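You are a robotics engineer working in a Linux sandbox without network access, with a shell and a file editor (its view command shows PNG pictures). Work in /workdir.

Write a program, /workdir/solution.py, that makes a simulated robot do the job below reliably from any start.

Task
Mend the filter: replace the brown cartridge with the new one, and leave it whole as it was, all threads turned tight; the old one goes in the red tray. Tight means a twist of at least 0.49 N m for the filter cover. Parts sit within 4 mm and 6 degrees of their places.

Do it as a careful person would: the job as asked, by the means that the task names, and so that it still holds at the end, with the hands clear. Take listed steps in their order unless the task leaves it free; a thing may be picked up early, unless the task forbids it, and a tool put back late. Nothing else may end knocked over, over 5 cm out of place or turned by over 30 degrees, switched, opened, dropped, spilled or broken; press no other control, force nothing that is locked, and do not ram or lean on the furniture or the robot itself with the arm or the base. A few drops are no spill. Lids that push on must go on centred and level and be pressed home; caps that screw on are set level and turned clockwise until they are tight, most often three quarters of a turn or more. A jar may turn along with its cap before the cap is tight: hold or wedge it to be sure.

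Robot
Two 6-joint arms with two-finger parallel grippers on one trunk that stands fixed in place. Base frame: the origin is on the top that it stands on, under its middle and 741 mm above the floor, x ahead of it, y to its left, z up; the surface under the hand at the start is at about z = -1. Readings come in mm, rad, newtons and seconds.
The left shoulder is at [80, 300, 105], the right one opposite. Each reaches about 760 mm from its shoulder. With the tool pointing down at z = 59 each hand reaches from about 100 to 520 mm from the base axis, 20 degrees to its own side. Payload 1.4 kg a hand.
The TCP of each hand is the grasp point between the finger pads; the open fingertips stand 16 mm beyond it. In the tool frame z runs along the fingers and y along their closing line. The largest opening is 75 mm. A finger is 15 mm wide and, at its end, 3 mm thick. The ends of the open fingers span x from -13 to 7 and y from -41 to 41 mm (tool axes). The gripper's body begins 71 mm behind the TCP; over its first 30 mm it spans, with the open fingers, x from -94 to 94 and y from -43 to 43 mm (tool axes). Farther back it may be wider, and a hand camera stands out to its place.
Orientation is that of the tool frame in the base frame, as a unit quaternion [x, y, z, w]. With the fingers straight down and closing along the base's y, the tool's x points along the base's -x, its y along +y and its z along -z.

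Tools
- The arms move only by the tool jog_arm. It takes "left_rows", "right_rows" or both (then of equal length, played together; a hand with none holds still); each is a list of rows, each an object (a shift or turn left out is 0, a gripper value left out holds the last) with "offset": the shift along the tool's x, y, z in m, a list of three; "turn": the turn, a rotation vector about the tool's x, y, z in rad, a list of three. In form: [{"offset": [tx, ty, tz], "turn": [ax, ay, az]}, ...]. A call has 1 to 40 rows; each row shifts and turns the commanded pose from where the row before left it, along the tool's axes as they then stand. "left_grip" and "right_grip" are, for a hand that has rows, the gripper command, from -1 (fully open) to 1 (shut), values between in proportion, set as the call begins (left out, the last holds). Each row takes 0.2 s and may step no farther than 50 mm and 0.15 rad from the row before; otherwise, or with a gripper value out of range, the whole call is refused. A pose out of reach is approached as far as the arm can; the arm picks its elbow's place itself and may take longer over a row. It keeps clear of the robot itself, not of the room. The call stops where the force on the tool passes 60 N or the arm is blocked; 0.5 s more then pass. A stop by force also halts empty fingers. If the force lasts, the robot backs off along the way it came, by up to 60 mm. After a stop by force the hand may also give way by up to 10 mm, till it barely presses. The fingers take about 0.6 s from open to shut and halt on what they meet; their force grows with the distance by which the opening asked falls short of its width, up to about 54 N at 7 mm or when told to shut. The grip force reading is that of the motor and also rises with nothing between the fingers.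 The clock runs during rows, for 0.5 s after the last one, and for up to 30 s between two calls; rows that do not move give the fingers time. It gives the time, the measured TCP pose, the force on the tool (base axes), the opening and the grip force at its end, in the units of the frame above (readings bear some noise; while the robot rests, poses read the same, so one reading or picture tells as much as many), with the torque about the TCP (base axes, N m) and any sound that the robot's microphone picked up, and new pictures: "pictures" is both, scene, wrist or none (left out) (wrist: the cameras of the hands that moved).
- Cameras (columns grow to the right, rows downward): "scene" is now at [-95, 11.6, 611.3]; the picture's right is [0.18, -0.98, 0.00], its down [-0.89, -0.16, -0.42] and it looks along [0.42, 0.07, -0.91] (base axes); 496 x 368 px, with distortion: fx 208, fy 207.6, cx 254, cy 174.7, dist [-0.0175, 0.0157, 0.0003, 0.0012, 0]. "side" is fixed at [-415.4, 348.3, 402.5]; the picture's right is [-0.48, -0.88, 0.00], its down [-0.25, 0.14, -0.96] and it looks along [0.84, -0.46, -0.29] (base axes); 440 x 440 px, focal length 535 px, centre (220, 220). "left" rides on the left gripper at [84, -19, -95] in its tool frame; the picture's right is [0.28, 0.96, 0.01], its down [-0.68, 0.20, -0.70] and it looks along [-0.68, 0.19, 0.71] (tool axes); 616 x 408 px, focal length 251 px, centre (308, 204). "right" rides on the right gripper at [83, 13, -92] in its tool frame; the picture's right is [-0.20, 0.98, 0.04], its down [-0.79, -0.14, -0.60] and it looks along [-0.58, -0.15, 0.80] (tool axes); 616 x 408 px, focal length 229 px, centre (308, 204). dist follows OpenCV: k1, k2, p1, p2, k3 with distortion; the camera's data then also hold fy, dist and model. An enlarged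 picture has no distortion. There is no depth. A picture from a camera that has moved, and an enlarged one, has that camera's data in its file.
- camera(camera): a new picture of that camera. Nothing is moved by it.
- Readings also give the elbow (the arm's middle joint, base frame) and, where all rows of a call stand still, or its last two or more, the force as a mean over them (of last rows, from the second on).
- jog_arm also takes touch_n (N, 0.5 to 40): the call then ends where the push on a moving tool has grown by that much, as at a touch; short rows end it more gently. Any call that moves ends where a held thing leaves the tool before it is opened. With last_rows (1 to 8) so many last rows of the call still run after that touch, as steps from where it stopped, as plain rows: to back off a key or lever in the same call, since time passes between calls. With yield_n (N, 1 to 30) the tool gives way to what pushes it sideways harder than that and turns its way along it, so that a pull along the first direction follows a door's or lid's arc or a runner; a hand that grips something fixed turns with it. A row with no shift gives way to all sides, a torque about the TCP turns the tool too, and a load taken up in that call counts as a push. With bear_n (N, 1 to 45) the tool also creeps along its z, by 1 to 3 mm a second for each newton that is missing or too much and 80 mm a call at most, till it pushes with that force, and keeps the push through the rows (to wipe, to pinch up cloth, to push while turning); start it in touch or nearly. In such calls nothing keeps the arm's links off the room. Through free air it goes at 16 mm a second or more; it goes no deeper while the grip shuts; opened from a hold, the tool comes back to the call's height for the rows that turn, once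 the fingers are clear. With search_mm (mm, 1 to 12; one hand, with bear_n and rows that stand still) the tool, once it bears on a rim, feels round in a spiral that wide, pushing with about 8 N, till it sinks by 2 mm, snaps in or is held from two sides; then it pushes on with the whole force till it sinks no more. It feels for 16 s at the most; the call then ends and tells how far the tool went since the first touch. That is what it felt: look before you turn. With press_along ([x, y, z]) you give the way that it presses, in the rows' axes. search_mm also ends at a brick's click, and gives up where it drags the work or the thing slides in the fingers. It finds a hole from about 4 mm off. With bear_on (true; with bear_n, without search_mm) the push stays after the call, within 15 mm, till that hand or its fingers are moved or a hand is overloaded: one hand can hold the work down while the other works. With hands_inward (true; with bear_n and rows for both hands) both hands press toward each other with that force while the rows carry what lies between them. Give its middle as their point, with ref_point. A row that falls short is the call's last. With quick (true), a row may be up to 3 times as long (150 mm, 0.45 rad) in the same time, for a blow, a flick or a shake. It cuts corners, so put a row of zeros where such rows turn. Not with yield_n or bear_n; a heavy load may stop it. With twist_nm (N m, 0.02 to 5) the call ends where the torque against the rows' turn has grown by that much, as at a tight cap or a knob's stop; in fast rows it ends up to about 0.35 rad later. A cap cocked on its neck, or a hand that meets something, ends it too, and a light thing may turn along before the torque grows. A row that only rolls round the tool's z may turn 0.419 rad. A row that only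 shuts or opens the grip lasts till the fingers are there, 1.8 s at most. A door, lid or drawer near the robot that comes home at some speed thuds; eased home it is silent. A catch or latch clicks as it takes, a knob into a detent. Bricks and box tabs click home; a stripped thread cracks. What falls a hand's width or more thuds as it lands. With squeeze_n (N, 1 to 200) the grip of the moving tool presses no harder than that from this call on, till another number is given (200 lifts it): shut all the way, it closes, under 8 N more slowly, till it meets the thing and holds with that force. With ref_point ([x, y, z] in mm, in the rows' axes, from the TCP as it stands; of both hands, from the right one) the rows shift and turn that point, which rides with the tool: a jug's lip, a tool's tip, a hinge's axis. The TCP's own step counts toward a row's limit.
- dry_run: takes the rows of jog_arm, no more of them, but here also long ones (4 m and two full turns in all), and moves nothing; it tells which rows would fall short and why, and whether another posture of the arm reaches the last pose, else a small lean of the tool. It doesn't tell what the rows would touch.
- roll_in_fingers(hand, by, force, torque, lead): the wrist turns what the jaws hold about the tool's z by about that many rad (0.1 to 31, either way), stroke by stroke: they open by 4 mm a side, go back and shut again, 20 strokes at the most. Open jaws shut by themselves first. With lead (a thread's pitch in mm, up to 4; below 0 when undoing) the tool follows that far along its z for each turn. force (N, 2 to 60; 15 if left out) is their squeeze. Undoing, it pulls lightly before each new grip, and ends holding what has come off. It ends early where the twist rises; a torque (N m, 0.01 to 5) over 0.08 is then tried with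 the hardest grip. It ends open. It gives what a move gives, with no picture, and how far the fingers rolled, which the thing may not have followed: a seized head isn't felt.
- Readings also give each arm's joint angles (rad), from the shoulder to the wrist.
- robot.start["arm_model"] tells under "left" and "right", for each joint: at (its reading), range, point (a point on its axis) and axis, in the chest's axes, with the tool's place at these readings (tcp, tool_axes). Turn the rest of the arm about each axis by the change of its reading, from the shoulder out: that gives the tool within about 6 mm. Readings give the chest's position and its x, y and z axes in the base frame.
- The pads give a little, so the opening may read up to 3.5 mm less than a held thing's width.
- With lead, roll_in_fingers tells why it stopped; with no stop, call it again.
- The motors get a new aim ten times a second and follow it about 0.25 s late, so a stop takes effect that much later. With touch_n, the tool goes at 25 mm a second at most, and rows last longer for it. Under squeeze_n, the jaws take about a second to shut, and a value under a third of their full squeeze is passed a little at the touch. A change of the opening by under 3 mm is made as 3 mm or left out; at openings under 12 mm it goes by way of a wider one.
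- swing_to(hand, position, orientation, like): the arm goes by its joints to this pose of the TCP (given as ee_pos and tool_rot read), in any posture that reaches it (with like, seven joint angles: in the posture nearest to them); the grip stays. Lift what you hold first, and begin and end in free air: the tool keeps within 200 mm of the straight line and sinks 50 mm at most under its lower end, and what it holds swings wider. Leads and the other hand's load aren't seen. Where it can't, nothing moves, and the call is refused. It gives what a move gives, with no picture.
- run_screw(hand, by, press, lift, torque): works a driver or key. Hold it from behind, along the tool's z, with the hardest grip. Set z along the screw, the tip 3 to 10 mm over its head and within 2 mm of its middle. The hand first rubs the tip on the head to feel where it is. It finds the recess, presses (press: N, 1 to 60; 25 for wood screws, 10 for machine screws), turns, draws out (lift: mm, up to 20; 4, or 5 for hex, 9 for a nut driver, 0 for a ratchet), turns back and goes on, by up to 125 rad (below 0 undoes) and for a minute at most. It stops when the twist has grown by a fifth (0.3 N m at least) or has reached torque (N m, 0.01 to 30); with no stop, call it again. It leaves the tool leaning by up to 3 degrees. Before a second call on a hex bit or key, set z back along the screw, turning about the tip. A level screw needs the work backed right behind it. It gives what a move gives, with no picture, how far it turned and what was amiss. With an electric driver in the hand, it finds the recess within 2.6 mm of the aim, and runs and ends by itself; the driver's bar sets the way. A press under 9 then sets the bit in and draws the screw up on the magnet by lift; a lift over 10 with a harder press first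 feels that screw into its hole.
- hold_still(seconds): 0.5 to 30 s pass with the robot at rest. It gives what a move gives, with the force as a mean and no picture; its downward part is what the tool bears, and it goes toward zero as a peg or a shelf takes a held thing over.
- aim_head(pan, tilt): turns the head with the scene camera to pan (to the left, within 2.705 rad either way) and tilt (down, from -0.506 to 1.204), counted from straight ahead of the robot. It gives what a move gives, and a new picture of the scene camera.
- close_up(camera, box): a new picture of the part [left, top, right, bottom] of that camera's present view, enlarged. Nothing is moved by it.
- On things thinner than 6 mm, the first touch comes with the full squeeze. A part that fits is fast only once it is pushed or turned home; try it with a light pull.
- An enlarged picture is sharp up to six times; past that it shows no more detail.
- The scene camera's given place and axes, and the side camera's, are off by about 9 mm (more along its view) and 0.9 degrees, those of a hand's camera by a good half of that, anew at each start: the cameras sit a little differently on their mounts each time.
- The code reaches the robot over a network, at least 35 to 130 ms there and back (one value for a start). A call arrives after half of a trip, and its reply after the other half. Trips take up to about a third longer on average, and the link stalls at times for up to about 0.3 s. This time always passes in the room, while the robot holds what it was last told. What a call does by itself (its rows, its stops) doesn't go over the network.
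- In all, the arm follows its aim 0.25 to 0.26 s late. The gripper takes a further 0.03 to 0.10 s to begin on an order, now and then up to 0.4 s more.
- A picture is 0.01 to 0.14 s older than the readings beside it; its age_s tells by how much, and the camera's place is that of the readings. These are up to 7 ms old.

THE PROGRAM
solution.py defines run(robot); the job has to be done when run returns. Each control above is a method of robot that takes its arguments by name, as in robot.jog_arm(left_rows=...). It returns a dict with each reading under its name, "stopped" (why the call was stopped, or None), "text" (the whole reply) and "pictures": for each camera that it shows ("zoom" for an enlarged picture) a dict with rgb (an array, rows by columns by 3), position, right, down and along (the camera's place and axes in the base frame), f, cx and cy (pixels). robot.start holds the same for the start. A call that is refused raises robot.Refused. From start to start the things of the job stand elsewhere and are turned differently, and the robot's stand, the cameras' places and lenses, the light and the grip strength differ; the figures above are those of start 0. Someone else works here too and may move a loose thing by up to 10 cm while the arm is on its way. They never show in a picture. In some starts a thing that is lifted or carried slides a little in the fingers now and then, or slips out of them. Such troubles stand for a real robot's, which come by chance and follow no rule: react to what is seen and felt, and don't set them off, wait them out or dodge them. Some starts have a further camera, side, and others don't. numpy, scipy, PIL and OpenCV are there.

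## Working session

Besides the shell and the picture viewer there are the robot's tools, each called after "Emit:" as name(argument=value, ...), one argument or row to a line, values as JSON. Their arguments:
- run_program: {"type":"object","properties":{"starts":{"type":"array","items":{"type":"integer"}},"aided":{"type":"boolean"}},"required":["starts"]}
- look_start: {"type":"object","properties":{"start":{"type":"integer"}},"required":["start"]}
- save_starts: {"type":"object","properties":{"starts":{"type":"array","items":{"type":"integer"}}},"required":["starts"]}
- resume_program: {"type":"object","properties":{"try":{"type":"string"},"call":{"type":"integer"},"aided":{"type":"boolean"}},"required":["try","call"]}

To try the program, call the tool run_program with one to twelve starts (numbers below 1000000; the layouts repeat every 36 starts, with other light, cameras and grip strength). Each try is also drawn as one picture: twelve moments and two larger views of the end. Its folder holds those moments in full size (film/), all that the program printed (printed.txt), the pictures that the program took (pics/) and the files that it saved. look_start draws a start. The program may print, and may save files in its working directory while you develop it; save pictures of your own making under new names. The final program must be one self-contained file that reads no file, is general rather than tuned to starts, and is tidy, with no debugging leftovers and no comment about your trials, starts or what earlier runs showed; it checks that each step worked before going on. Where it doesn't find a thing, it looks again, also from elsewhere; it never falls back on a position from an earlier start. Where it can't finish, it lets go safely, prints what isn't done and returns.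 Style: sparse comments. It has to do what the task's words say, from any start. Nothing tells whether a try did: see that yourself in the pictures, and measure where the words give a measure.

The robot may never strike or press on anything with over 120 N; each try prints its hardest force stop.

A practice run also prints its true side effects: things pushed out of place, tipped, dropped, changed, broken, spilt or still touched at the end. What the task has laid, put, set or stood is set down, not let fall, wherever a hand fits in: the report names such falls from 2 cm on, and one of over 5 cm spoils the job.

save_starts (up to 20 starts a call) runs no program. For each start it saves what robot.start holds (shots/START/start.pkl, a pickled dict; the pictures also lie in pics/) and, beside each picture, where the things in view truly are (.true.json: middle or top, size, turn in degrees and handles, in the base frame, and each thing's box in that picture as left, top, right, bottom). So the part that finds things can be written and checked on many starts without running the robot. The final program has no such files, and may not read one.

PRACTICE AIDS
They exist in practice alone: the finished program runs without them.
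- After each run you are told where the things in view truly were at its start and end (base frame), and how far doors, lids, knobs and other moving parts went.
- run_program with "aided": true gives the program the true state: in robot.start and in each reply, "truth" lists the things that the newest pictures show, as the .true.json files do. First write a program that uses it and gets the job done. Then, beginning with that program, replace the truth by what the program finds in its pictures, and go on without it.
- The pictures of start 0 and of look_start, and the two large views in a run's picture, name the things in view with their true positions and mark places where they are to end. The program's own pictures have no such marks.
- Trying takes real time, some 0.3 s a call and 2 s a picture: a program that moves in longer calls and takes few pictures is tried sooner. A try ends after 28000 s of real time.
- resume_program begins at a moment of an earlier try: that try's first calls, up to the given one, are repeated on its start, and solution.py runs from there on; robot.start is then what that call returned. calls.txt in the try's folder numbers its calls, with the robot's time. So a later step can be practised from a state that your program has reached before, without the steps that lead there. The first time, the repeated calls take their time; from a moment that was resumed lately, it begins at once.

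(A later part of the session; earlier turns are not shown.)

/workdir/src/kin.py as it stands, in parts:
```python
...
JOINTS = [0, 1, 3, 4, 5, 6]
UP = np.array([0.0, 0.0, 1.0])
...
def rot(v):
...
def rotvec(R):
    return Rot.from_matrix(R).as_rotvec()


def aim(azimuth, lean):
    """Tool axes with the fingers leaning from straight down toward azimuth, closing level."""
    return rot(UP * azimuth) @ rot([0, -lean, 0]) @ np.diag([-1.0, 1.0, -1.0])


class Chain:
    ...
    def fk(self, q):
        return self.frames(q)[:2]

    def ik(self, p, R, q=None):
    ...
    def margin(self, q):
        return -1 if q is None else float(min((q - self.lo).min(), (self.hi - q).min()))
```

View /workdir/tmp/a.png

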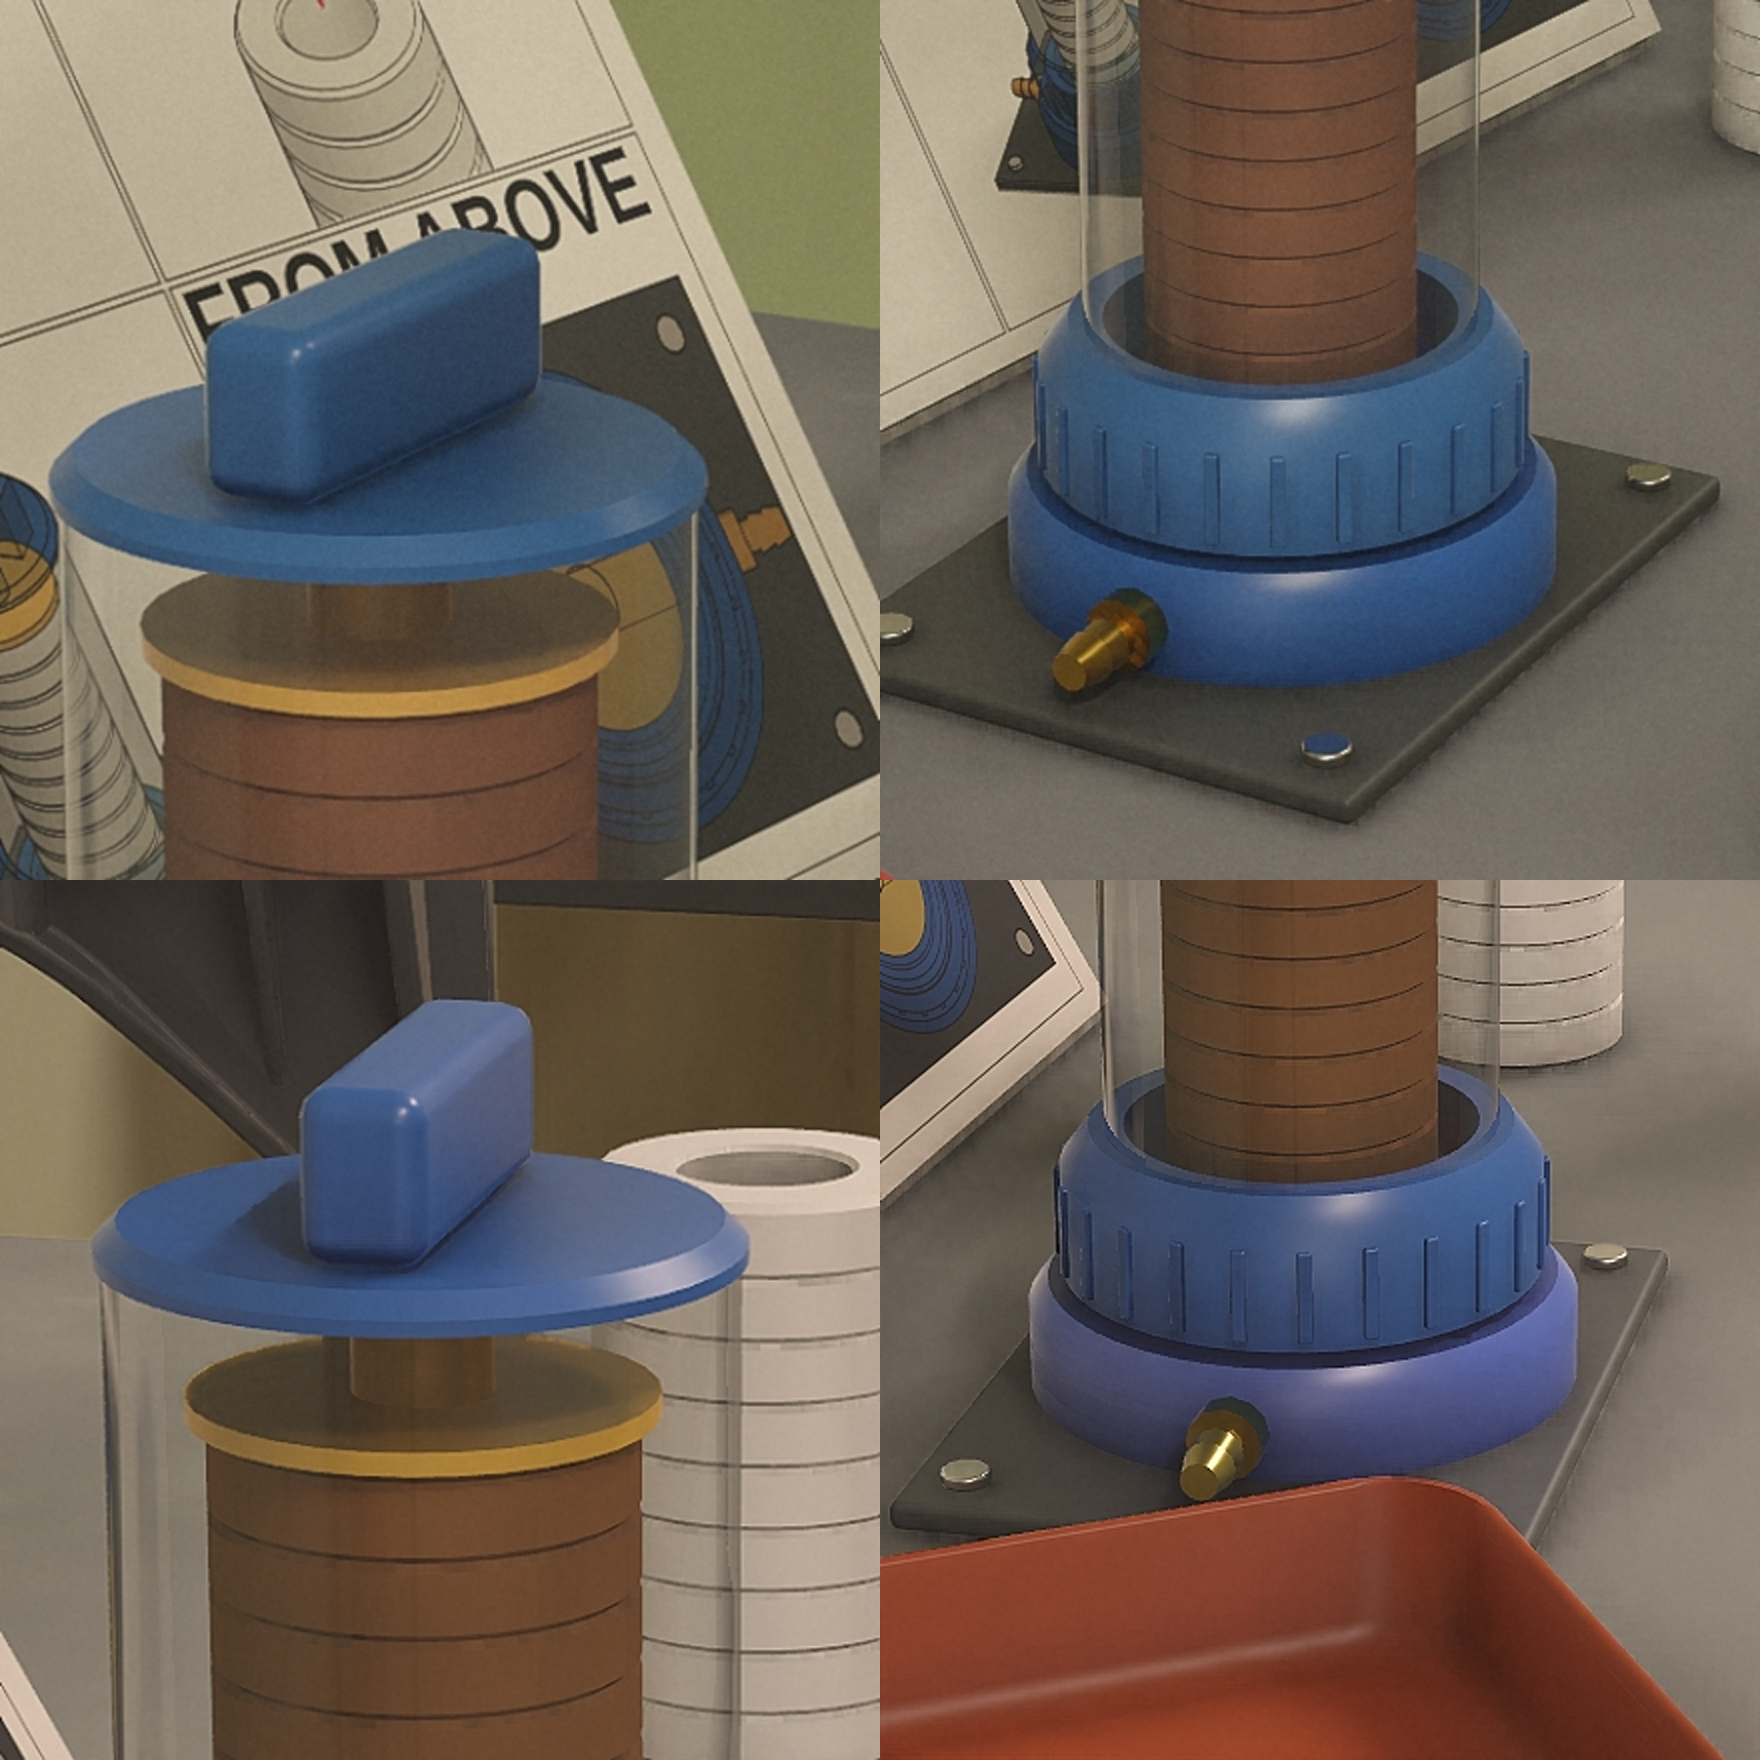

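```bash
cd /workdir
cat > tmp/xarm.py <<'EOF'
import pickle
np.set_printoptions(precision=2,suppress=True,linewidth=220)
LOG=open('log.txt','w'); REC=[]
def log(*a):
    print(*a,file=LOG,flush=True)
BAND=np.radians([0.45,1.1,1.1,1.5,0.8,0.7])
class Bot:
    def __init__(s,robot):
        s.robot=robot; s.r=robot.start; s.T={}; s.n=0; s.note(s.r)
    def note(s,r):
        for t in r.get('truth',[]): s.T[t['name']]=t
    def call(s,name,**kw):
        r=getattr(s.robot,name)(**kw); s.n+=1
        if 'left_ee_pos' in r: s.r=r
        s.note(r)
        REC.append((name,kw,r))
        extra=[l for l in r['text'].split('\n') if not l.startswith(('left_','right_','chest','head pan','time_s','left joints','right joints')) and 'times; it has' not in l]
        if extra: log('   TEXT',s.n,extra)
        return r
    def tr(s,n):
        t=s.T[n]; return f"{n}: {t['centre']} yaw {t['yaw']} tilt {t['tilt']} z {t['foot_top_z']}"
class Arm:
    def __init__(s,bot,h,model=None):
        s.b=bot;s.h=h;s.C=Chain(model or bot.robot.start,h);s.cp,s.cR=s.pose()
        s.base=s.C.points[0]
    def pose(s):
        r=s.b.r;return np.array(r[s.h+'_ee_pos']),Rot.from_quat(r[s.h+'_tool_rot']).as_matrix()
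    def q(s):
        return s.C.ik(*s.pose(),np.array(s.b.r[s.h+'_joint angles'])[JOINTS])
    def rows(s,poses,mm=30,rad=0.12):
        rows=[];p,R=s.cp,s.cR
        for p2,R2 in poses:
            d=rotvec(R.T@R2);n=int(max(np.linalg.norm(p2-p)/mm,np.linalg.norm(d)/rad))+1
            for k in range(n):
                rows.append({'offset':((R@rot(d*k/n)).T@(p2-p)/n/1000).tolist(),'turn':(d/n).tolist()})
            p,R=p2,R2
        return rows
    def go(s,poses,mm=30,rad=0.12,grip=None,still=0,tag='',**kw):
        rows=s.rows(poses,mm,rad)+[{}]*still
        if grip is not None: kw[s.h+'_grip']=grip
        for i in range(0,len(rows),40):
            r=s.b.call('jog_arm',**{s.h+'_rows':rows[i:i+40]},**kw)
        if poses: s.cp,s.cR=poses[-1]
        REC[-1]+=((s.h,s.cp,s.cR),)
        s.show(tag);return r
    def show(s,tag):
        r=s.b.r;pm,Rm=s.pose();q=s.q();qc=s.C.ik(s.cp,s.cR,q)
        log(s.b.n,s.h[0],tag,'t',r['time_s'],'at',pm,'err',pm-s.cp,np.degrees(rotvec(Rm@s.cR.T)).round(1),'dq',np.degrees(q-qc).round(1) if qc is not None else None,'F',r.get(s.h+'_mean force',r[s.h+'_ft_force']),r[s.h+'_torque'],'w',r[s.h+'_gripper_width'],r[s.h+'_grip_force'],r['stopped'] or '')
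    def settle(s,p,R,n=4,tol=1.2):
        qt=s.C.ik(p,R,s.q())
        for k in range(n):
            pm,Rm=s.pose()
            log('      settle err',pm-p,np.degrees(rotvec(Rm@R.T)).round(1),np.degrees(s.q()-qt).round(2))
            if np.linalg.norm(pm-p)<tol and np.linalg.norm(rotvec(Rm@R.T))<0.01: return
            q=s.q();qc=s.C.ik(s.cp,s.cR,q);e=qt-q;lead=qc-q
            new=np.where(np.abs(e)<np.radians(0.12),qt+0.5*lead,qt+np.sign(e)*np.maximum(lead*np.sign(e),0.8*BAND))
            s.go([s.C.fk(new)],still=1,tag='settle')
        pm,Rm=s.pose()
        log('      settle err',pm-p,np.degrees(rotvec(Rm@R.T)).round(1),np.degrees(s.q()-qt).round(2))
def proj(p,P):
    d=np.asarray(P,float)-p['position']
    return np.array([p['cx']+p['f']*(d@p['right'])/(d@p['along']),p['cy']+p['f']*(d@p['down'])/(d@p['along'])]),p['f']/(d@p['along'])
def zoom(b,pic,cam,P,sz):
    uv,k=proj(pic,P)
    return b.call('close_up',camera=cam,box=[uv[0]-sz*k,uv[1]-sz*k,uv[0]+sz*k,uv[1]+sz*k])
def run(robot):
    try: main(Bot(robot))
    finally: pickle.dump((robot.start,REC),open('rec.pkl','wb'))
EOF
cat > tmp/e3.py <<'EOF'
def main(b):
    L=Arm(b,'left');Rt=Arm(b,'right');S=b.robot.start['pictures']
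    t=b.T['filter cover'];c=np.array(t['centre']);top=t['foot_top_z'][1]
    lean=np.radians(35)
    def gp(az,dz=0):
        return np.array([c[0]-6*np.cos(az),c[1]-6*np.sin(az),top-2+dz]),aim(az,lean)
    park={'left':(np.array([300,200,260.]),aim(-0.5,0.7)),'right':(np.array([300,-230,260.]),aim(0.4,0.7))}
    Rt.go([(Rt.cp+[-50,0,50],aim(0,0.2)),park['right']])
    L.go([(L.cp+[-50,0,50],aim(0,0.2)),park['left']])
    az=np.radians(t['yaw'])
    for k in range(6):
        A=(L,Rt)[k%2]; end=np.radians((5,95)[k%2])
        top=b.T['filter cover']['foot_top_z'][1]
        A.go([gp(az,40)],tag='above')
        A.go([gp(az)],tag='down');A.settle(*gp(az))
        if k<2: b.call('camera',camera=A.h)
        A.go([],still=3,grip=1,tag='grip',pictures='both' if k<2 else 'none')
        if k<2: zoom(b,S['side'],'side',c+[0,0,70],70)
        log(b.tr('filter cover'))
        p0,R0=A.pose();n=4
        for j in range(n):
            A.go([(c+rot(UP*a)@(p0-c),rot(UP*a)@R0) for a in np.linspace((end-az)*j/n,(end-az)*(j+1)/n,6)[1:]],tag='turn')
            log(b.tr('filter cover'))
        p0,R0=A.pose()
        A.go([(p0+[0,0,20],R0)],tag='pull',still=2,pictures='scene');log(b.tr('filter cover'))
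        A.go([(p0,R0)],tag='back')
        A.go([],still=3,grip=-0.3,tag='open')
        A.go([(p0+[0,0,40],R0),park[A.h]],pictures='scene');log(b.tr('filter cover'))
        az=np.radians(b.T['filter cover']['yaw']); mid=np.radians((5,-85)[k%2]); az=(az-mid+np.pi/2)%np.pi-np.pi/2+mid
EOF
cat src/kin.py tmp/xarm.py tmp/e3.py > solution.py
```

```text
(no output)
```

Emit:
run_program(
  starts=[0],
  aided=true,
)

```text
start 0: the program ran to its end; ended at 127 s after 94 calls; force stops 0; side effects: none; picture: runs/005_start0/film.png
truly, at the start (base frame, mm): cartridge middle [473.0, -272.0, 61.0], turned -99.0 degrees; yellow guide plug middle [306.0, -27.0, 147.0], turned -58.0 degrees; filter cover middle [306.0, -27.0, 110.0], turned -58.0 degrees; brown cartridge middle [306.0, -27.0, 81.0], turned -58.0 degrees; scrap top [215.0, 205.0, 3.0], turned -73.0 degrees; red tray middle [215.0, 205.0, 16.0], turned -73.0 degrees; leaflet middle [542.0, -39.0, 132.0], turned -64.0 degrees
truly, at the end (base frame, mm): cartridge middle [473.0, -272.0, 61.0], turned -99.0 degrees; yellow guide plug middle [306.0, -27.0, 147.0], turned -58.0 degrees; filter cover middle [306.0, -27.0, 115.0], turned 5.0 degrees; brown cartridge middle [306.0, -27.0, 81.0], turned -58.0 degrees; scrap top [215.0, 205.0, 3.0], turned -73.0 degrees; leaflet middle [542.0, -39.0, 132.0], turned -64.0 degrees; red tray middle [215.0, 205.0, 16.0], turned -73.0 degrees
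```

```bash
cd /workdir; d=$(ls -d runs/* | tail -1); head -50 $d/log.txt | uniq | cut -c1-200; echo ...; grep -A1 -E "pull|TEXT" $d/log.txt | cut -c1-200
```

```text
1 r  t 2.4 at [ 297.3 -234.2  260.1] err [-2.7 -4.2  0.1] [-0.2  1.1 -1.9] dq [-0.4  0.3 -0.7  1.5  0.9  1.2] F [2.3, -0.1, 3.3] [-0.03, 0.07, -0.1] w 75.0 0.0 
2 l  t 4.7 at [297.5 204.8 260.1] err [-2.5  4.8  0.1] [0.7 1.7 1.7] dq [-0.4  0.8 -1.4  2.3  0.8  0.9] F [2.0, -0.6, 4.6] [0.08, 0.08, 0.09] w 75.0 0.0 
3 l above t 6.9 at [299.4 -12.  224.9] err [-3.42  9.91 -4.1 ] [1.4 0.8 1.4] dq [-0.3 -1.   1.5  1.   0.8  0.8] F [-2.2, 4.4, -3.3] [0.1, 0.03, 0.11] w 75.0 0.1 
4 l down t 7.8 at [300.9 -14.4 184.1] err [-1.92  7.51 -4.9 ] [2.7 1.6 1.2] dq [-0.1  1.1 -1.3  3.3  0.9  0.6] F [3.2, -3.2, 6.5] [0.42, 0.09, 0.22] w 75.0 0.1 
      settle err [-1.92  7.51 -4.9 ] [2.7 1.6 1.2] [-0.15  1.12 -1.35  3.3   0.89  0.64]
5 l settle t 8.8 at [306.7 -25.9 185.7] err [ 3.43  4.19 -8.76] [2.1 1.3 1.7] dq [-0.5  1.6 -0.9  1.7  0.9  0.9] F [4.6, -4.6, 3.5] [0.1, 0.06, 0.1] w 75.0 0.0 
      settle err [ 3.88 -3.99 -3.3 ] [-0.6 -0.3  0.3] [-0.1   0.5   0.47 -1.63  0.04  0.26]
6 l settle t 9.8 at [304.  -21.5 186.7] err [  5.75  -1.8  -16.3 ] [0.9 1.  1.3] dq [-0.4  1.6  1.4 -1.7  0.3  0.8] F [1.3, 0.1, -3.7] [-0.06, -0.05, 0.09] w 75.0 0.2 
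      settle err [ 1.18  0.41 -2.3 ] [-0.  0.  0.] [-0.21 -0.02  0.55 -0.55 -0.13 -0.14]
7 l settle t 10.8 at [303.1 -21.6 189.1] err [  3.86  -1.66 -10.8 ] [ 0.3  0.4 -0.3] dq [-0.5  0.8  1.4 -1.7 -0.6 -0.6] F [0.9, 0.5, -3.0] [-0.1, -0.05, -0.06] w 75.0 0.1 
      settle err [0.28 0.31 0.1 ] [ 0.1 -0.   0.1] [-0.03  0.01 -0.05  0.06  0.07 -0.02]
   TEXT 8 ['taken']
9 l grip t 12.4 at [307.  -18.4 188.9] err [  7.76   1.54 -11.  ] [ 1.2 -0.6  0.4] dq [-0.6  0.8  1.4 -1.6  0.9 -0.8] F [1.76, 1.31, -0.92] [-0.19, 0.3, -0.34] w 16.1 53.8 
filter cover: [306.0, -27.0, 110.0] yaw -58.0 tilt 0 z [29.0, 191.0]
11 l turn t 14.0 at [307.2 -18.4 188.7] err [ 2.57  0.05 -0.2 ] [ 0.2 -1.  -4.1] dq [-0.6 -0.5  1.  -1.5 -2.  -4.4] F [2.6, 3.7, -0.3] [0.2, 0.44, -0.68] w 16.1 54.0 
filter cover: [306.0, -27.0, 110.0] yaw -46.0 tilt 0 z [29.0, 191.0]
12 l turn t 15.6 at [306.5 -18.9 189.1] err [4.14 0.24 0.2 ] [-0.3 -1.  -1.9] dq [-0.6 -0.8  1.5 -2.3 -0.7 -2.6] F [0.2, 4.2, -0.7] [0.15, 0.04, -0.2] w 15.8 53.7 
filter cover: [306.0, -27.0, 111.0] yaw -27.0 tilt 0 z [30.0, 192.0]
13 l turn t 17.1 at [306.3 -19.6 189.7] err [5.94 0.83 0.8 ] [ 0.1 -1.  -2.2] dq [-0.7 -0.8  1.4 -2.5 -0.4 -3.4] F [1.4, 5.2, -0.2] [0.46, 0.11, -0.19] w 15.7 53.3 
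filter cover: [306.0, -27.0, 111.0] yaw -12.0 tilt 0 z [30.0, 192.0]
14 l turn t 18.7 at [305.8 -20.3 190.9] err [7.01 1.9  2.  ] [ 0.4 -1.1 -2.1] dq [-0.7 -0.9  1.3 -2.5  0.4 -3.6] F [1.1, 5.6, 0.3] [0.59, 0.17, -0.18] w 15.7 54.3 
filter cover: [306.0, -27.0, 111.0] yaw 4.0 tilt 0 z [30.0, 192.0]
15 l pull t 19.9 at [306.2 -19.8 191.5] err [  0.4   0.5 -19.4] [1.2 1.  1.5] dq [-0.1  0.6  3.5 -1.7  0.1  1.7] F [-2.98, 11.29, -12.43] [-0.78, -0.63, -0.09] w 15.7 54.5 
filter cover: [306.0, -27.0, 111.0] yaw 6.0 tilt 0 z [30.0, 192.0]
16 l back t 20.8 at [306.2 -20.  191.3] err [0.4 0.3 0.4] [0.6 0.5 0.8] dq [-0.1  1.2 -2.   2.   0.1  0.9] F [2.3, -8.7, 8.3] [0.3, 0.37, 0.16] w 15.7 54.2 
17 l open t 23.2 at [307.  -19.7 190.9] err [1.2 0.6 0. ] [0.5 0.5 0.7] dq [-0.2  1.1 -1.7  1.6 -0.1  0.5] F [0.16, -0.04, 0.53] [0.01, -0.02, -0.04] w 48.7 0.0 
18 l  t 25.8 at [300.5 202.  264.2] err [0.5 2.  4.2] [ 0.6 -0.1  3.5] dq [ 1.2  0.4 -1.4  0.9  3.4  3.3] F [1.2, -2.0, 2.6] [0.02, 0.05, 0.09] w 48.7 0.0 
filter cover: [306.0, -27.0, 111.0] yaw 5.0 tilt 0 z [30.0, 192.0]
19 r above t 27.7 at [300.1 -26.5 226.3] err [ 0.08  1.02 -3.7 ] [ 0.7 -0.2  2.1] dq [-0.3 -1.5  2.9 -3.1 -1.2 -2.3] F [-0.7, -4.7, -6.1] [0.06, -0.02, 0.08] w 75.0 0.0 
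20 r down t 28.7 at [296.4 -32.8 194.9] err [-3.62 -5.28  4.9 ] [-0.8  0.7  0.8] dq [-0.2 -0.4 -0.9  2.  -0.5 -0.9] F [1.3, 2.5, 7.4] [0.06, 0.14, 0.18] w 74.9 0.0 
      settle err [-3.62 -5.28  4.9 ] [-0.8  0.7  0.8] [-0.16 -0.45 -0.91  2.   -0.52 -0.89]
21 r settle t 29.7 at [297.3 -31.7 194.6] err [ -5.87 -10.46  12.03] [-1.   0.7  1.1] dq [-0.3 -1.3 -1.6  3.5 -0.6 -1.4] F [-0.5, -0.6, 8.2] [0.08, 0.16, 0.18] w 74.8 0.2 
      settle err [-2.72 -4.18  4.6 ] [-0.6  0.1  0.4] [ 0.06 -0.47 -0.64  1.49  0.07 -0.51]
22 r settle t 30.6 at [299.6 -30.6 194.2] err [ -6.27 -13.22  16.51] [-1.6  0.   1.3] dq [-0.1 -1.8 -1.9  4.2  0.2 -1.8] F [-1.4, -2.0, 10.0] [0.08, 0.18, 0.19] w 74.6 0.0 
      settle err [-0.42 -3.08  4.2 ] [-0.4 -0.4  0.2] [ 0.03 -0.43 -0.39  0.74  0.49 -0.39]
23 r settle t 31.6 at [300.2 -29.9 193.6] err [ -5.31 -15.95  20.51] [-1.9 -1.   0.8] dq [ 0.  -2.2 -2.1  4.6  1.4 -1.6] F [-1.8, -2.6, 10.0] [0.11, 0.17, 0.17] w 74.6 0.1 
      settle err [ 0.18 -2.38  3.6 ] [-0.1 -0.7 -0.4] [ 0.09 -0.45 -0.15  0.39  0.75  0.17]
24 r settle t 32.6 at [302.5 -28.9 193.6] err [ -2.78 -15.55  24.22] [-0.8 -2.  -0.7] dq [ 0.  -2.7 -2.   4.1  2.2 -0.3] F [-1.7, -2.4, 13.9] [0.29, 0.24, 0.08] w 74.4 0.1 
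      settle err [ 2.48 -1.38  3.6 ] [-0.2 -1.2  0.3] [ 0.   -0.47  0.08 -0.5   0.86 -0.84]
   TEXT 25 ['taken']
26 r grip t 34.2 at [305.1 -20.6 192.8] err [-0.18 -7.25 23.42] [ 1.2 -2.2 -0.7] dq [-0.1 -2.5 -1.8  2.1  1.2  0.1] F [-1.69, -2.51, 9.54] [0.08, 0.13, 0.07] w 15.8 54.0 
filter cover: [306.0, -27.0, 111.0] yaw 8.0 tilt 0 z [30.0, 192.0]
28 r turn t 35.8 at [306.1 -22.5 194.2] err [ 3.38 -1.07  1.4 ] [-0.3 -0.4 -3.7] dq [ 0.4  0.9 -1.3  1.2  2.7  3.1] F [0.5, 2.1, 3.1] [0.65, -0.39, -0.16] w 15.7 53.6 
filter cover: [306.0, -27.0, 111.0] yaw 27.0 tilt 0 z [30.0, 192.0]
29 r turn t 37.4 at [306.1 -23.1 193.9] err [5.26 0.01 1.1 ] [-1.1 -0.7 -2.9] dq [ 0.5  1.1 -1.4  0.7  2.9  2. ] F [1.1, 2.8, 4.9] [-0.24, -0.02, -0.19] w 15.7 53.9 
filter cover: [306.0, -27.0, 111.0] yaw 50.0 tilt 0 z [30.0, 192.0]
30 r turn t 39.0 at [306.4 -23.9 192.8] err [6.66 1.48 0.  ] [ 0.  -2.  -3.2] dq [ 0.6 -0.6  1.1 -2.7  3.2  2.6] F [-0.5, 0.4, -3.0] [-0.64, 0.44, -0.23] w 15.7 54.5 
filter cover: [306.0, -27.0, 112.0] yaw 71.0 tilt 0 z [31.0, 193.0]
31 r turn t 40.5 at [306.3 -25.  191.5] err [ 6.7  2.9 -1.3] [ 0.1 -2.4 -2.3] dq [ 0.6 -1.   1.8 -3.8  2.5  2.4] F [-2.8, -1.6, -5.0] [-0.02, 0.19, -0.17] w 15.7 53.9 
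filter cover: [306.0, -27.0, 112.0] yaw 94.0 tilt 0 z [31.0, 193.0]
...
   TEXT 8 ['taken']
9 l grip t 12.4 at [307.  -18.4 188.9] err [  7.76   1.54 -11.  ] [ 1.2 -0.6  0.4] dq [-0.6  0.8  1.4 -1.6  0.9 -0.8] F [1.76, 1.31, -0.92] [-0.19, 0.3, -0.34] w 16.1 53.8 
--
15 l pull t 19.9 at [306.2 -19.8 191.5] err [  0.4   0.5 -19.4] [1.2 1.  1.5] dq [-0.1  0.6  3.5 -1.7  0.1  1.7] F [-2.98, 11.29, -12.43] [-0.78, -0.63, -0.09] w 15.7 54.5 
filter cover: [306.0, -27.0, 111.0] yaw 6.0 tilt 0 z [30.0, 192.0]
--
   TEXT 25 ['taken']
26 r grip t 34.2 at [305.1 -20.6 192.8] err [-0.18 -7.25 23.42] [ 1.2 -2.2 -0.7] dq [-0.1 -2.5 -1.8  2.1  1.2  0.1] F [-1.69, -2.51, 9.54] [0.08, 0.13, 0.07] w 15.8 54.0 
--
32 r pull t 41.7 at [306.1 -24.6 192.2] err [ -0.2   0.4 -19.3] [-1.3  0.7  1.2] dq [ 0.2  0.6  3.3 -1.9  0.1 -1.3] F [-7.65, -3.72, -15.46] [0.81, -0.77, -0.03] w 15.7 54.2 
filter cover: [306.0, -27.0, 112.0] yaw 95.0 tilt 0 z [31.0, 193.0]
--
46 l pull t 62.5 at [307.8 -19.7 193.6] err [  0.5   0.4 -18.9] [1.1 1.1 1.2] dq [-0.2  0.5  3.4 -1.7 -0.1  1.3] F [-2.82, 11.13, -12.86] [-0.76, -0.6, -0.08] w 15.7 53.5 
filter cover: [306.0, -27.0, 113.0] yaw -174.0 tilt 0 z [32.0, 194.0]
--
61 r pull t 83.5 at [305.8 -29.6 194.4] err [ -0.9   0.8 -19.3] [-1.   0.7  0.9] dq [ 0.3  0.3  3.8 -2.5  0.1 -0.8] F [-6.78, -3.37, -15.37] [0.79, -0.64, 0.01] w 15.7 54.1 
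filter cover: [306.0, -27.0, 114.0] yaw -86.0 tilt 0 z [33.0, 195.0]
--
76 l pull t 106.0 at [308.1 -19.3 196.3] err [  0.7   0.8 -19.1] [1.2 1.3 1.5] dq [-0.3  0.6  3.3 -1.4 -0.3  1.5] F [-3.65, 10.99, -10.96] [-0.69, -0.65, 0.06] w 15.8 54.0 
filter cover: [306.0, -27.0, 115.0] yaw 6.0 tilt 0 z [34.0, 196.0]
--
   TEXT 79 ['left hand out of reach, approached as far as the arm can: row 2 (row 2: joint 4 at its end (1 is at the shoulder); short by 9.0 mm and 0.0 rad)']
79 l  t 109.9 at [309.4 -21.4 234. ] err [   9.4 -221.4  -26. ] [ 0.   3.4 32.9] dq [ 40.1  46.1 -44.5  19.8  37.9  65.8] F [-3.1, 5.4, -5.2] [-0.12, -0.07, 0.08] w 48.7 0.1 
--
   TEXT 80 ['right hand out of reach, approached as far as the arm can: row 3 (row 3: the arm would meet the other arm; short by 12.0 mm and 0.017 rad)']
80 r above t 111.3 at [ 292.6 -158.8  240.6] err [  -7.42 -131.28    6.6 ] [-0.1 -1.2 12.6] dq [-20.4 -26.3  24.4  -9.  -15.8 -30.8] F [-0.4, -3.4, -4.4] [0.0, 0.07, 0.08] w 48.7 0.2 
   TEXT 81 ['right hand out of reach, approached as far as the arm can: row 1 (row 1: the arm would meet the other arm; short by 17.0 mm and 0.0 rad)']
81 r down t 112.0 at [ 294.3 -158.2  242.4] err [  -5.72 -130.68   48.4 ] [-0.  -1.8 12.2] dq [-20.2 -23.3  11.3   0.6 -15.2 -30.5] F [-0.1, -2.2, -2.4] [0.0, 0.09, 0.07] w 48.7 0.1 
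--
   TEXT 82 ['right hand out of reach, approached as far as the arm can: row 1 (row 1: the arm would meet the other arm; short by 28.0 mm and 0.035 rad)']
82 r settle t 112.8 at [ 294.5 -158.   242.6] err [  52.61 -267.54  127.29] [-4.5  5.9 20.4] dq [-40.4 -46.6  22.6   1.8 -30.3 -60.8] F [-0.7, -1.9, -2.2] [-0.05, 0.07, 0.08] w 48.7 0.0 
--
   TEXT 83 ['right hand out of reach, approached as far as the arm can: row 1 (row 1: the arm would meet the other arm; short by 27.0 mm and 0.035 rad)']
83 r settle t 113.5 at [ 294.5 -158.   242.6] err [ 174.   -361.89  226.68] [-17.4  16.6  21.8] dq [-60.6 -70.   33.9   2.3 -45.4 -91.2] F [-0.7, -2.0, -1.3] [-0.04, 0.1, 0.1] w 48.7 0.1 
--
   TEXT 85 ['right hand out of reach, approached as far as the arm can: row 1 (row 1: joint 4 at its end (1 is at the shoulder); short by 28.0 mm and 0.105 rad)']
85 r settle t 117.2 at [ 132.6 -219.7  194.4] err [450.52  12.96 486.18] [-89.9 -35.1 -62.1] dq None F [-2.1, 1.8, -1.4] [-0.05, -0.05, -0.1] w 48.7 0.0 
--
   TEXT 87 ["right hand out of reach, approached as far as the arm can: row 1 (row 1: the arm can't take that pose from this posture; short by 27.0 mm and 0.07 rad)"]
87 r turn t 119.5 at [ 127.3 -214.8  194.5] err [-91.9   57.06   1.1 ] [  0.7   1.3 -20.1] dq [ 20.5 -39.4   9.6  -8.5  13.1  54.8] F [0.1, -0.5, -0.6] [0.01, 0.06, 0.07] w 0.0 42.3 
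--
   TEXT 88 ['right hand out of reach, approached as far as the arm can: row 1 (row 1: joint 4 at its end (1 is at the shoulder); short by 11.0 mm and 0.035 rad)']
88 r turn t 120.3 at [ 145.3 -226.5  191.5] err [-174.21   59.94   -1.9 ] [ -0.5   1.2 -44.9] dq [ -1.3 -68.3  36.9 -14.4   7.4  62.7] F [-0.4, 3.0, -3.0] [-0.07, -0.02, -0.05] w 0.0 41.9 
--
   TEXT 89 ['right hand out of reach, approached as far as the arm can: row 1 (row 1: joint 4 at its end (1 is at the shoulder); short by 16.0 mm and 0.052 rad)']
89 r turn t 121.0 at [ 145.7 -225.7  190.2] err [-272.06   35.82   -3.2 ] [ -0.8   0.8 -64.4] dq [ -13.5 -109.7  101.4  -45.6    1.3   73.1] F [-0.4, 2.5, -1.9] [-0.03, -0.03, -0.05] w 0.0 41.6 
--
   TEXT 90 ['right hand out of reach, approached as far as the arm can: row 1 (row 1: joint 4 at its end (1 is at the shoulder); short by 10.0 mm and 0.035 rad)']
90 r turn t 121.8 at [ 152.6 -229.1  188.3] err [-346.4  -28.2   -5.1] [ -1.4   1.6 -85. ] dq None F [0.3, 3.4, -3.1] [-0.05, 0.04, -0.1] w 0.0 41.9 
--
   TEXT 91 ['right hand out of reach, approached as far as the arm can: row 6 (row 6: joint 4, 6 at its end (1 is at the shoulder); short by 9.0 mm and 0.035 rad)']
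91 r pull t 123.7 at [126.9 -80.7 193.1] err [-25.7 148.4 -15.2] [ -1.1   0.3 -34.7] dq [121.3  33.8  -9.2  -4.1  93.2 145.1] F [3.5, -1.6, -3.0] [0.06, 0.05, 0.06] w 0.0 41.5 
filter cover: [306.0, -27.0, 115.0] yaw 5.0 tilt 0 z [34.0, 196.0]
--
   TEXT 94 ['right hand out of reach, approached as far as the arm can: row 2 (row 2: joint 4, 6 at its end (1 is at the shoulder); short by 19.0 mm and 0.0 rad)']
94 r  t 127.0 at [128.  -79.6 196.9] err [-172.   150.4  -63.1] [ 22.8  -2.  -33.8] dq [ 84.7   5.   12.6  19.6  54.7 123.8] F [2.7, -2.7, -3.8] [0.08, 0.05, 0.03] w 48.5 0.0 
```

```bash
cd /workdir; d=runs/005_start0; ls $d/pics/*.png | tr '\n' ' '; python3 - <<'EOF'
import pickle,numpy as np,cv2
s,REC=pickle.load(open('runs/005_start0/rec.pkl','rb'))
ims=[]
for n,c in ((8,'left'),(9,'left'),(10,'zoom'),(25,'right'),(26,'right'),(27,'zoom')):
    im=REC[n-1][2]['pictures'][c]['rgb']
    if c!='zoom': im=im[::-1,::-1]
    o=np.zeros((440,616,3),np.uint8);o[:im.shape[0],:im.shape[1]]=im;ims.append(o)
cv2.imwrite('tmp/a.png',np.vstack([np.hstack(ims[:3]),np.hstack(ims[3:])])[:,:,::-1])
print(REC[78][2]['stopped'])
EOF
```

```text
runs/005_start0/pics/000_left.png runs/005_start0/pics/000_right.png runs/005_start0/pics/000_scene.png runs/005_start0/pics/000_side.png runs/005_start0/pics/009_left.png runs/005_start0/pics/010_left.png runs/005_start0/pics/010_scene.png runs/005_start0/pics/011_zoom.png runs/005_start0/pics/017_scene.png runs/005_start0/pics/020_scene.png runs/005_start0/pics/028_right.png runs/005_start0/pics/029_right.png runs/005_start0/pics/029_scene.png runs/005_start0/pics/030_zoom.png runs/005_start0/pics/036_scene.png runs/005_start0/pics/039_scene.png runs/005_start0/pics/052_scene.png runs/005_start0/pics/055_scene.png runs/005_start0/pics/069_scene.png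 runs/005_start0/pics/072_scene.png runs/005_start0/pics/086_scene.png runs/005_start0/pics/089_scene.png runs/005_start0/pics/102_scene.png runs/005_start0/pics/105_scene.png None
```

View /workdir/tmp/a.png

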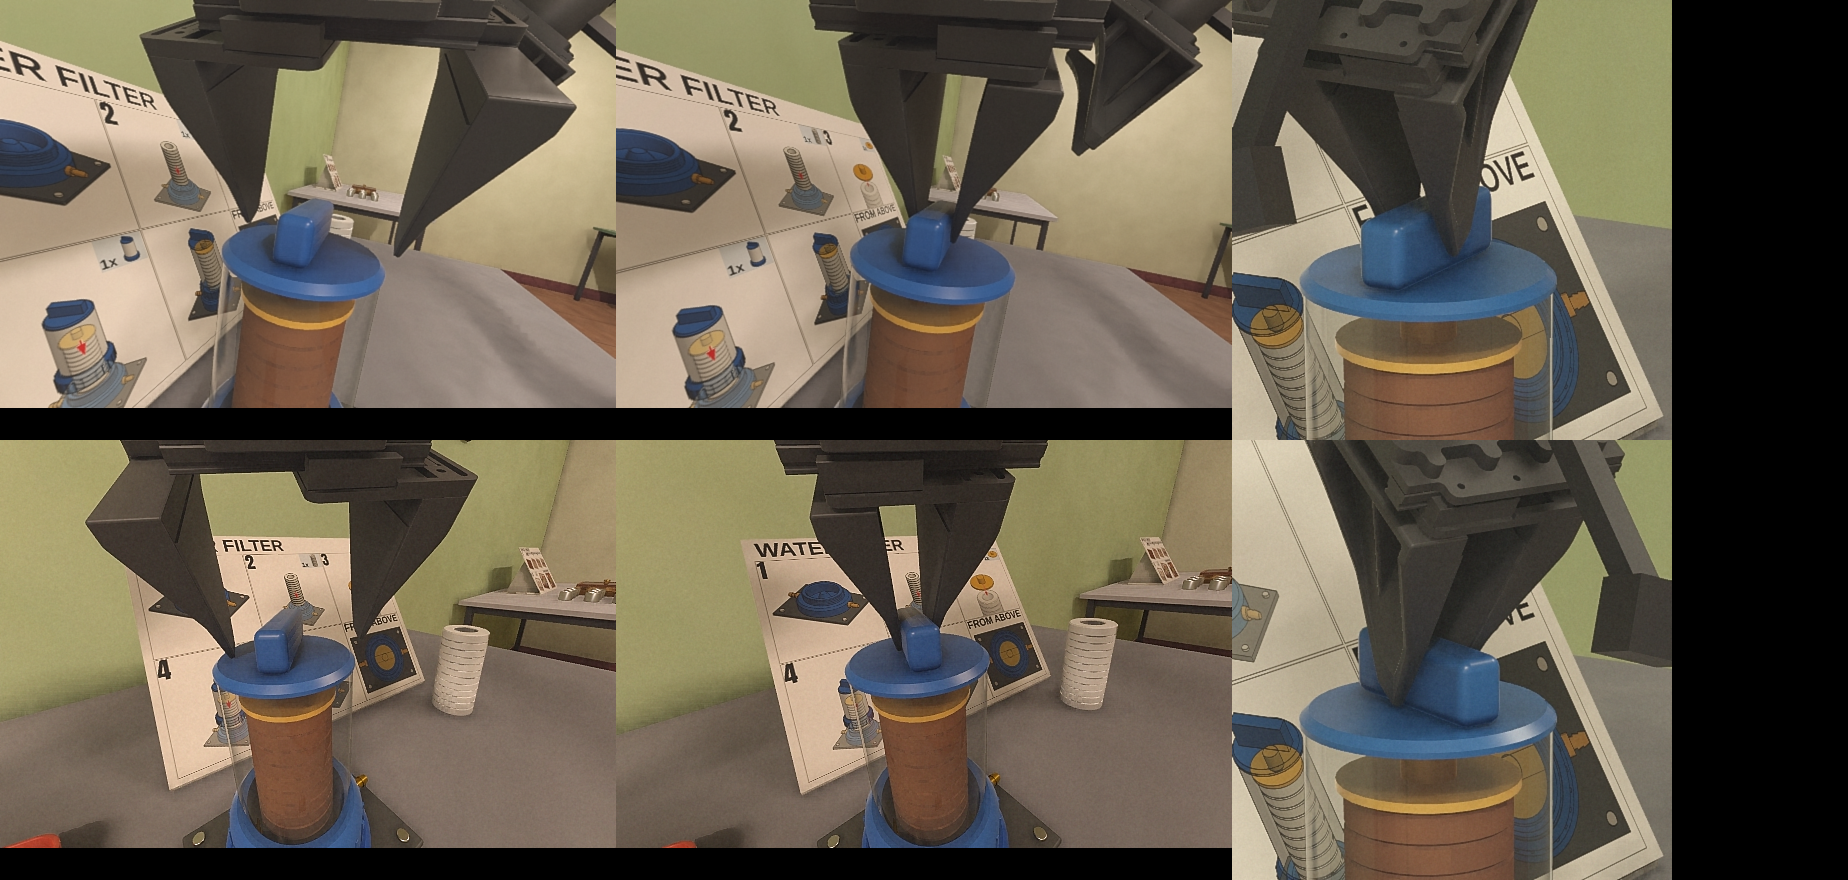

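```bash
cd /workdir
cat >> tmp/xarm.py <<'EOF'
def travel(A,poses,**kw):
    q=A.C.ik(A.cp,A.cR,A.q());out=[]
    for p,R in poses:
        q2=A.C.ik(p,R,q); assert A.C.margin(q2)>0.0,(p,q2)
        n=int(np.abs(q2-q).max()/0.1)+1
        out+=[A.C.fk(q+(q2-q)*(k+1)/n) for k in range(n)];q=q2
    r=A.go(out,mm=45,rad=0.14,**kw)
    assert 'out of reach' not in r['text']
    return r
EOF
cat > tmp/e3.py <<'EOF'
def main(b):
    L=Arm(b,'left');Rt=Arm(b,'right');S=b.robot.start['pictures']
    t=b.T['filter cover'];c=np.array(t['centre']);top=t['foot_top_z'][1];z0=b.T['red tray']['foot_top_z'][0]
    lean=np.radians(50)
    def gp(az,dz=0):
        return np.array([c[0]-4*np.cos(az),c[1]-4*np.sin(az),top-1+dz]),aim(az,lean)
    park={'left':(np.array([300,200,260.]),aim(-0.5,0.7)),'right':(np.array([300,-230,260.]),aim(0.4,0.7))}
    Rt.go([(Rt.cp+[-50,0,50],aim(0,0.2)),park['right']])
    L.go([(L.cp+[-50,0,50],aim(0,0.2)),park['left']])
    az=np.radians(t['yaw'])
    for k in range(14):
        A=(L,Rt)[k%2]; end=np.radians((0,90)[k%2])
        top=b.T['filter cover']['foot_top_z'][1]+(0,4)[k%2]
        travel(A,[gp(az,40),gp(az)],tag='above')
        A.go([],still=3,grip=1,tag='grip')
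        p0,R0=A.pose();n=3
        for j in range(n):
            A.go([(c+rot(UP*a)@(p0-c)+[0,0,3],rot(UP*a)@R0) for a in np.linspace((end-az)*j/n,(end-az)*(j+1)/n,6)[1:]],tag='turn')
            log(b.tr('filter cover'))
        p0,R0=A.pose()
        A.go([(p0+[0,0,25],R0)],tag='pull',still=2);log(b.tr('filter cover'))
        if A.pose()[0][2]>p0[2]+6: break
        A.go([(p0,R0)],tag='back')
        A.go([],still=3,grip=-0.3,tag='open')
        travel(A,[(p0+[0,0,40],R0),park[A.h]])
        az=np.radians(b.T['filter cover']['yaw']); mid=np.radians((5,-85)[k%2]); az=(az-mid+np.pi/2)%np.pi-np.pi/2+mid
    zoom(b,S['side'],'side',c+[0,0,0],125)
    a=np.radians(-45)
    p0,R0=c+rot(UP*a)@(p0-c),rot(UP*a)@R0
    A.go([(p0+[0,0,45],R0)],tag='up');log(b.tr('filter cover'))
    for dz in (80,120,165):
        A.go([(p0+[0,0,dz],R0)],mm=10,tag='up');log(b.tr('filter cover'),b.tr('brown cartridge'),b.tr('yellow guide plug'))
        zoom(b,S['side'],'side',c+[0,0,50],160)
    zoom(b,S['side'],'side',c+[0,0,-70],60)
    zoom(b,S['scene'],'scene',c+[0,0,0],140)
EOF
cat src/kin.py tmp/xarm.py tmp/e3.py > solution.py
```

```text
(no output)
```

Emit:
run_program(
  starts=[0],
  aided=true,
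)

```text
start 0: the program ran to its end; ended at 185 s after 108 calls; force stops 0; side effects: wr filter cover is still touched; picture: runs/006_start0/film.png
truly, at the start (base frame, mm): cartridge middle [473.0, -272.0, 61.0], turned -99.0 degrees; yellow guide plug middle [306.0, -27.0, 147.0], turned -58.0 degrees; filter cover middle [306.0, -27.0, 110.0], turned -58.0 degrees; brown cartridge middle [306.0, -27.0, 81.0], turned -58.0 degrees; scrap top [215.0, 205.0, 3.0], turned -73.0 degrees; red tray middle [215.0, 205.0, 16.0], turned -73.0 degrees; leaflet middle [542.0, -39.0, 132.0], turned -64.0 degrees
truly, at the end (base frame, mm): cartridge middle [473.0, -272.0, 61.0], turned -99.0 degrees; yellow guide plug middle [303.0, -26.0, 147.0], turned -59.0 degrees; filter cover middle [306.0, -30.0, 285.0], turned 136.0 degrees; brown cartridge middle [304.0, -26.0, 81.0], turned -60.0 degrees; scrap top [215.0, 205.0, 3.0], turned -73.0 degrees; leaflet middle [542.0, -39.0, 132.0], turned -64.0 degrees; red tray middle [215.0, 205.0, 16.0], turned -73.0 degrees
```

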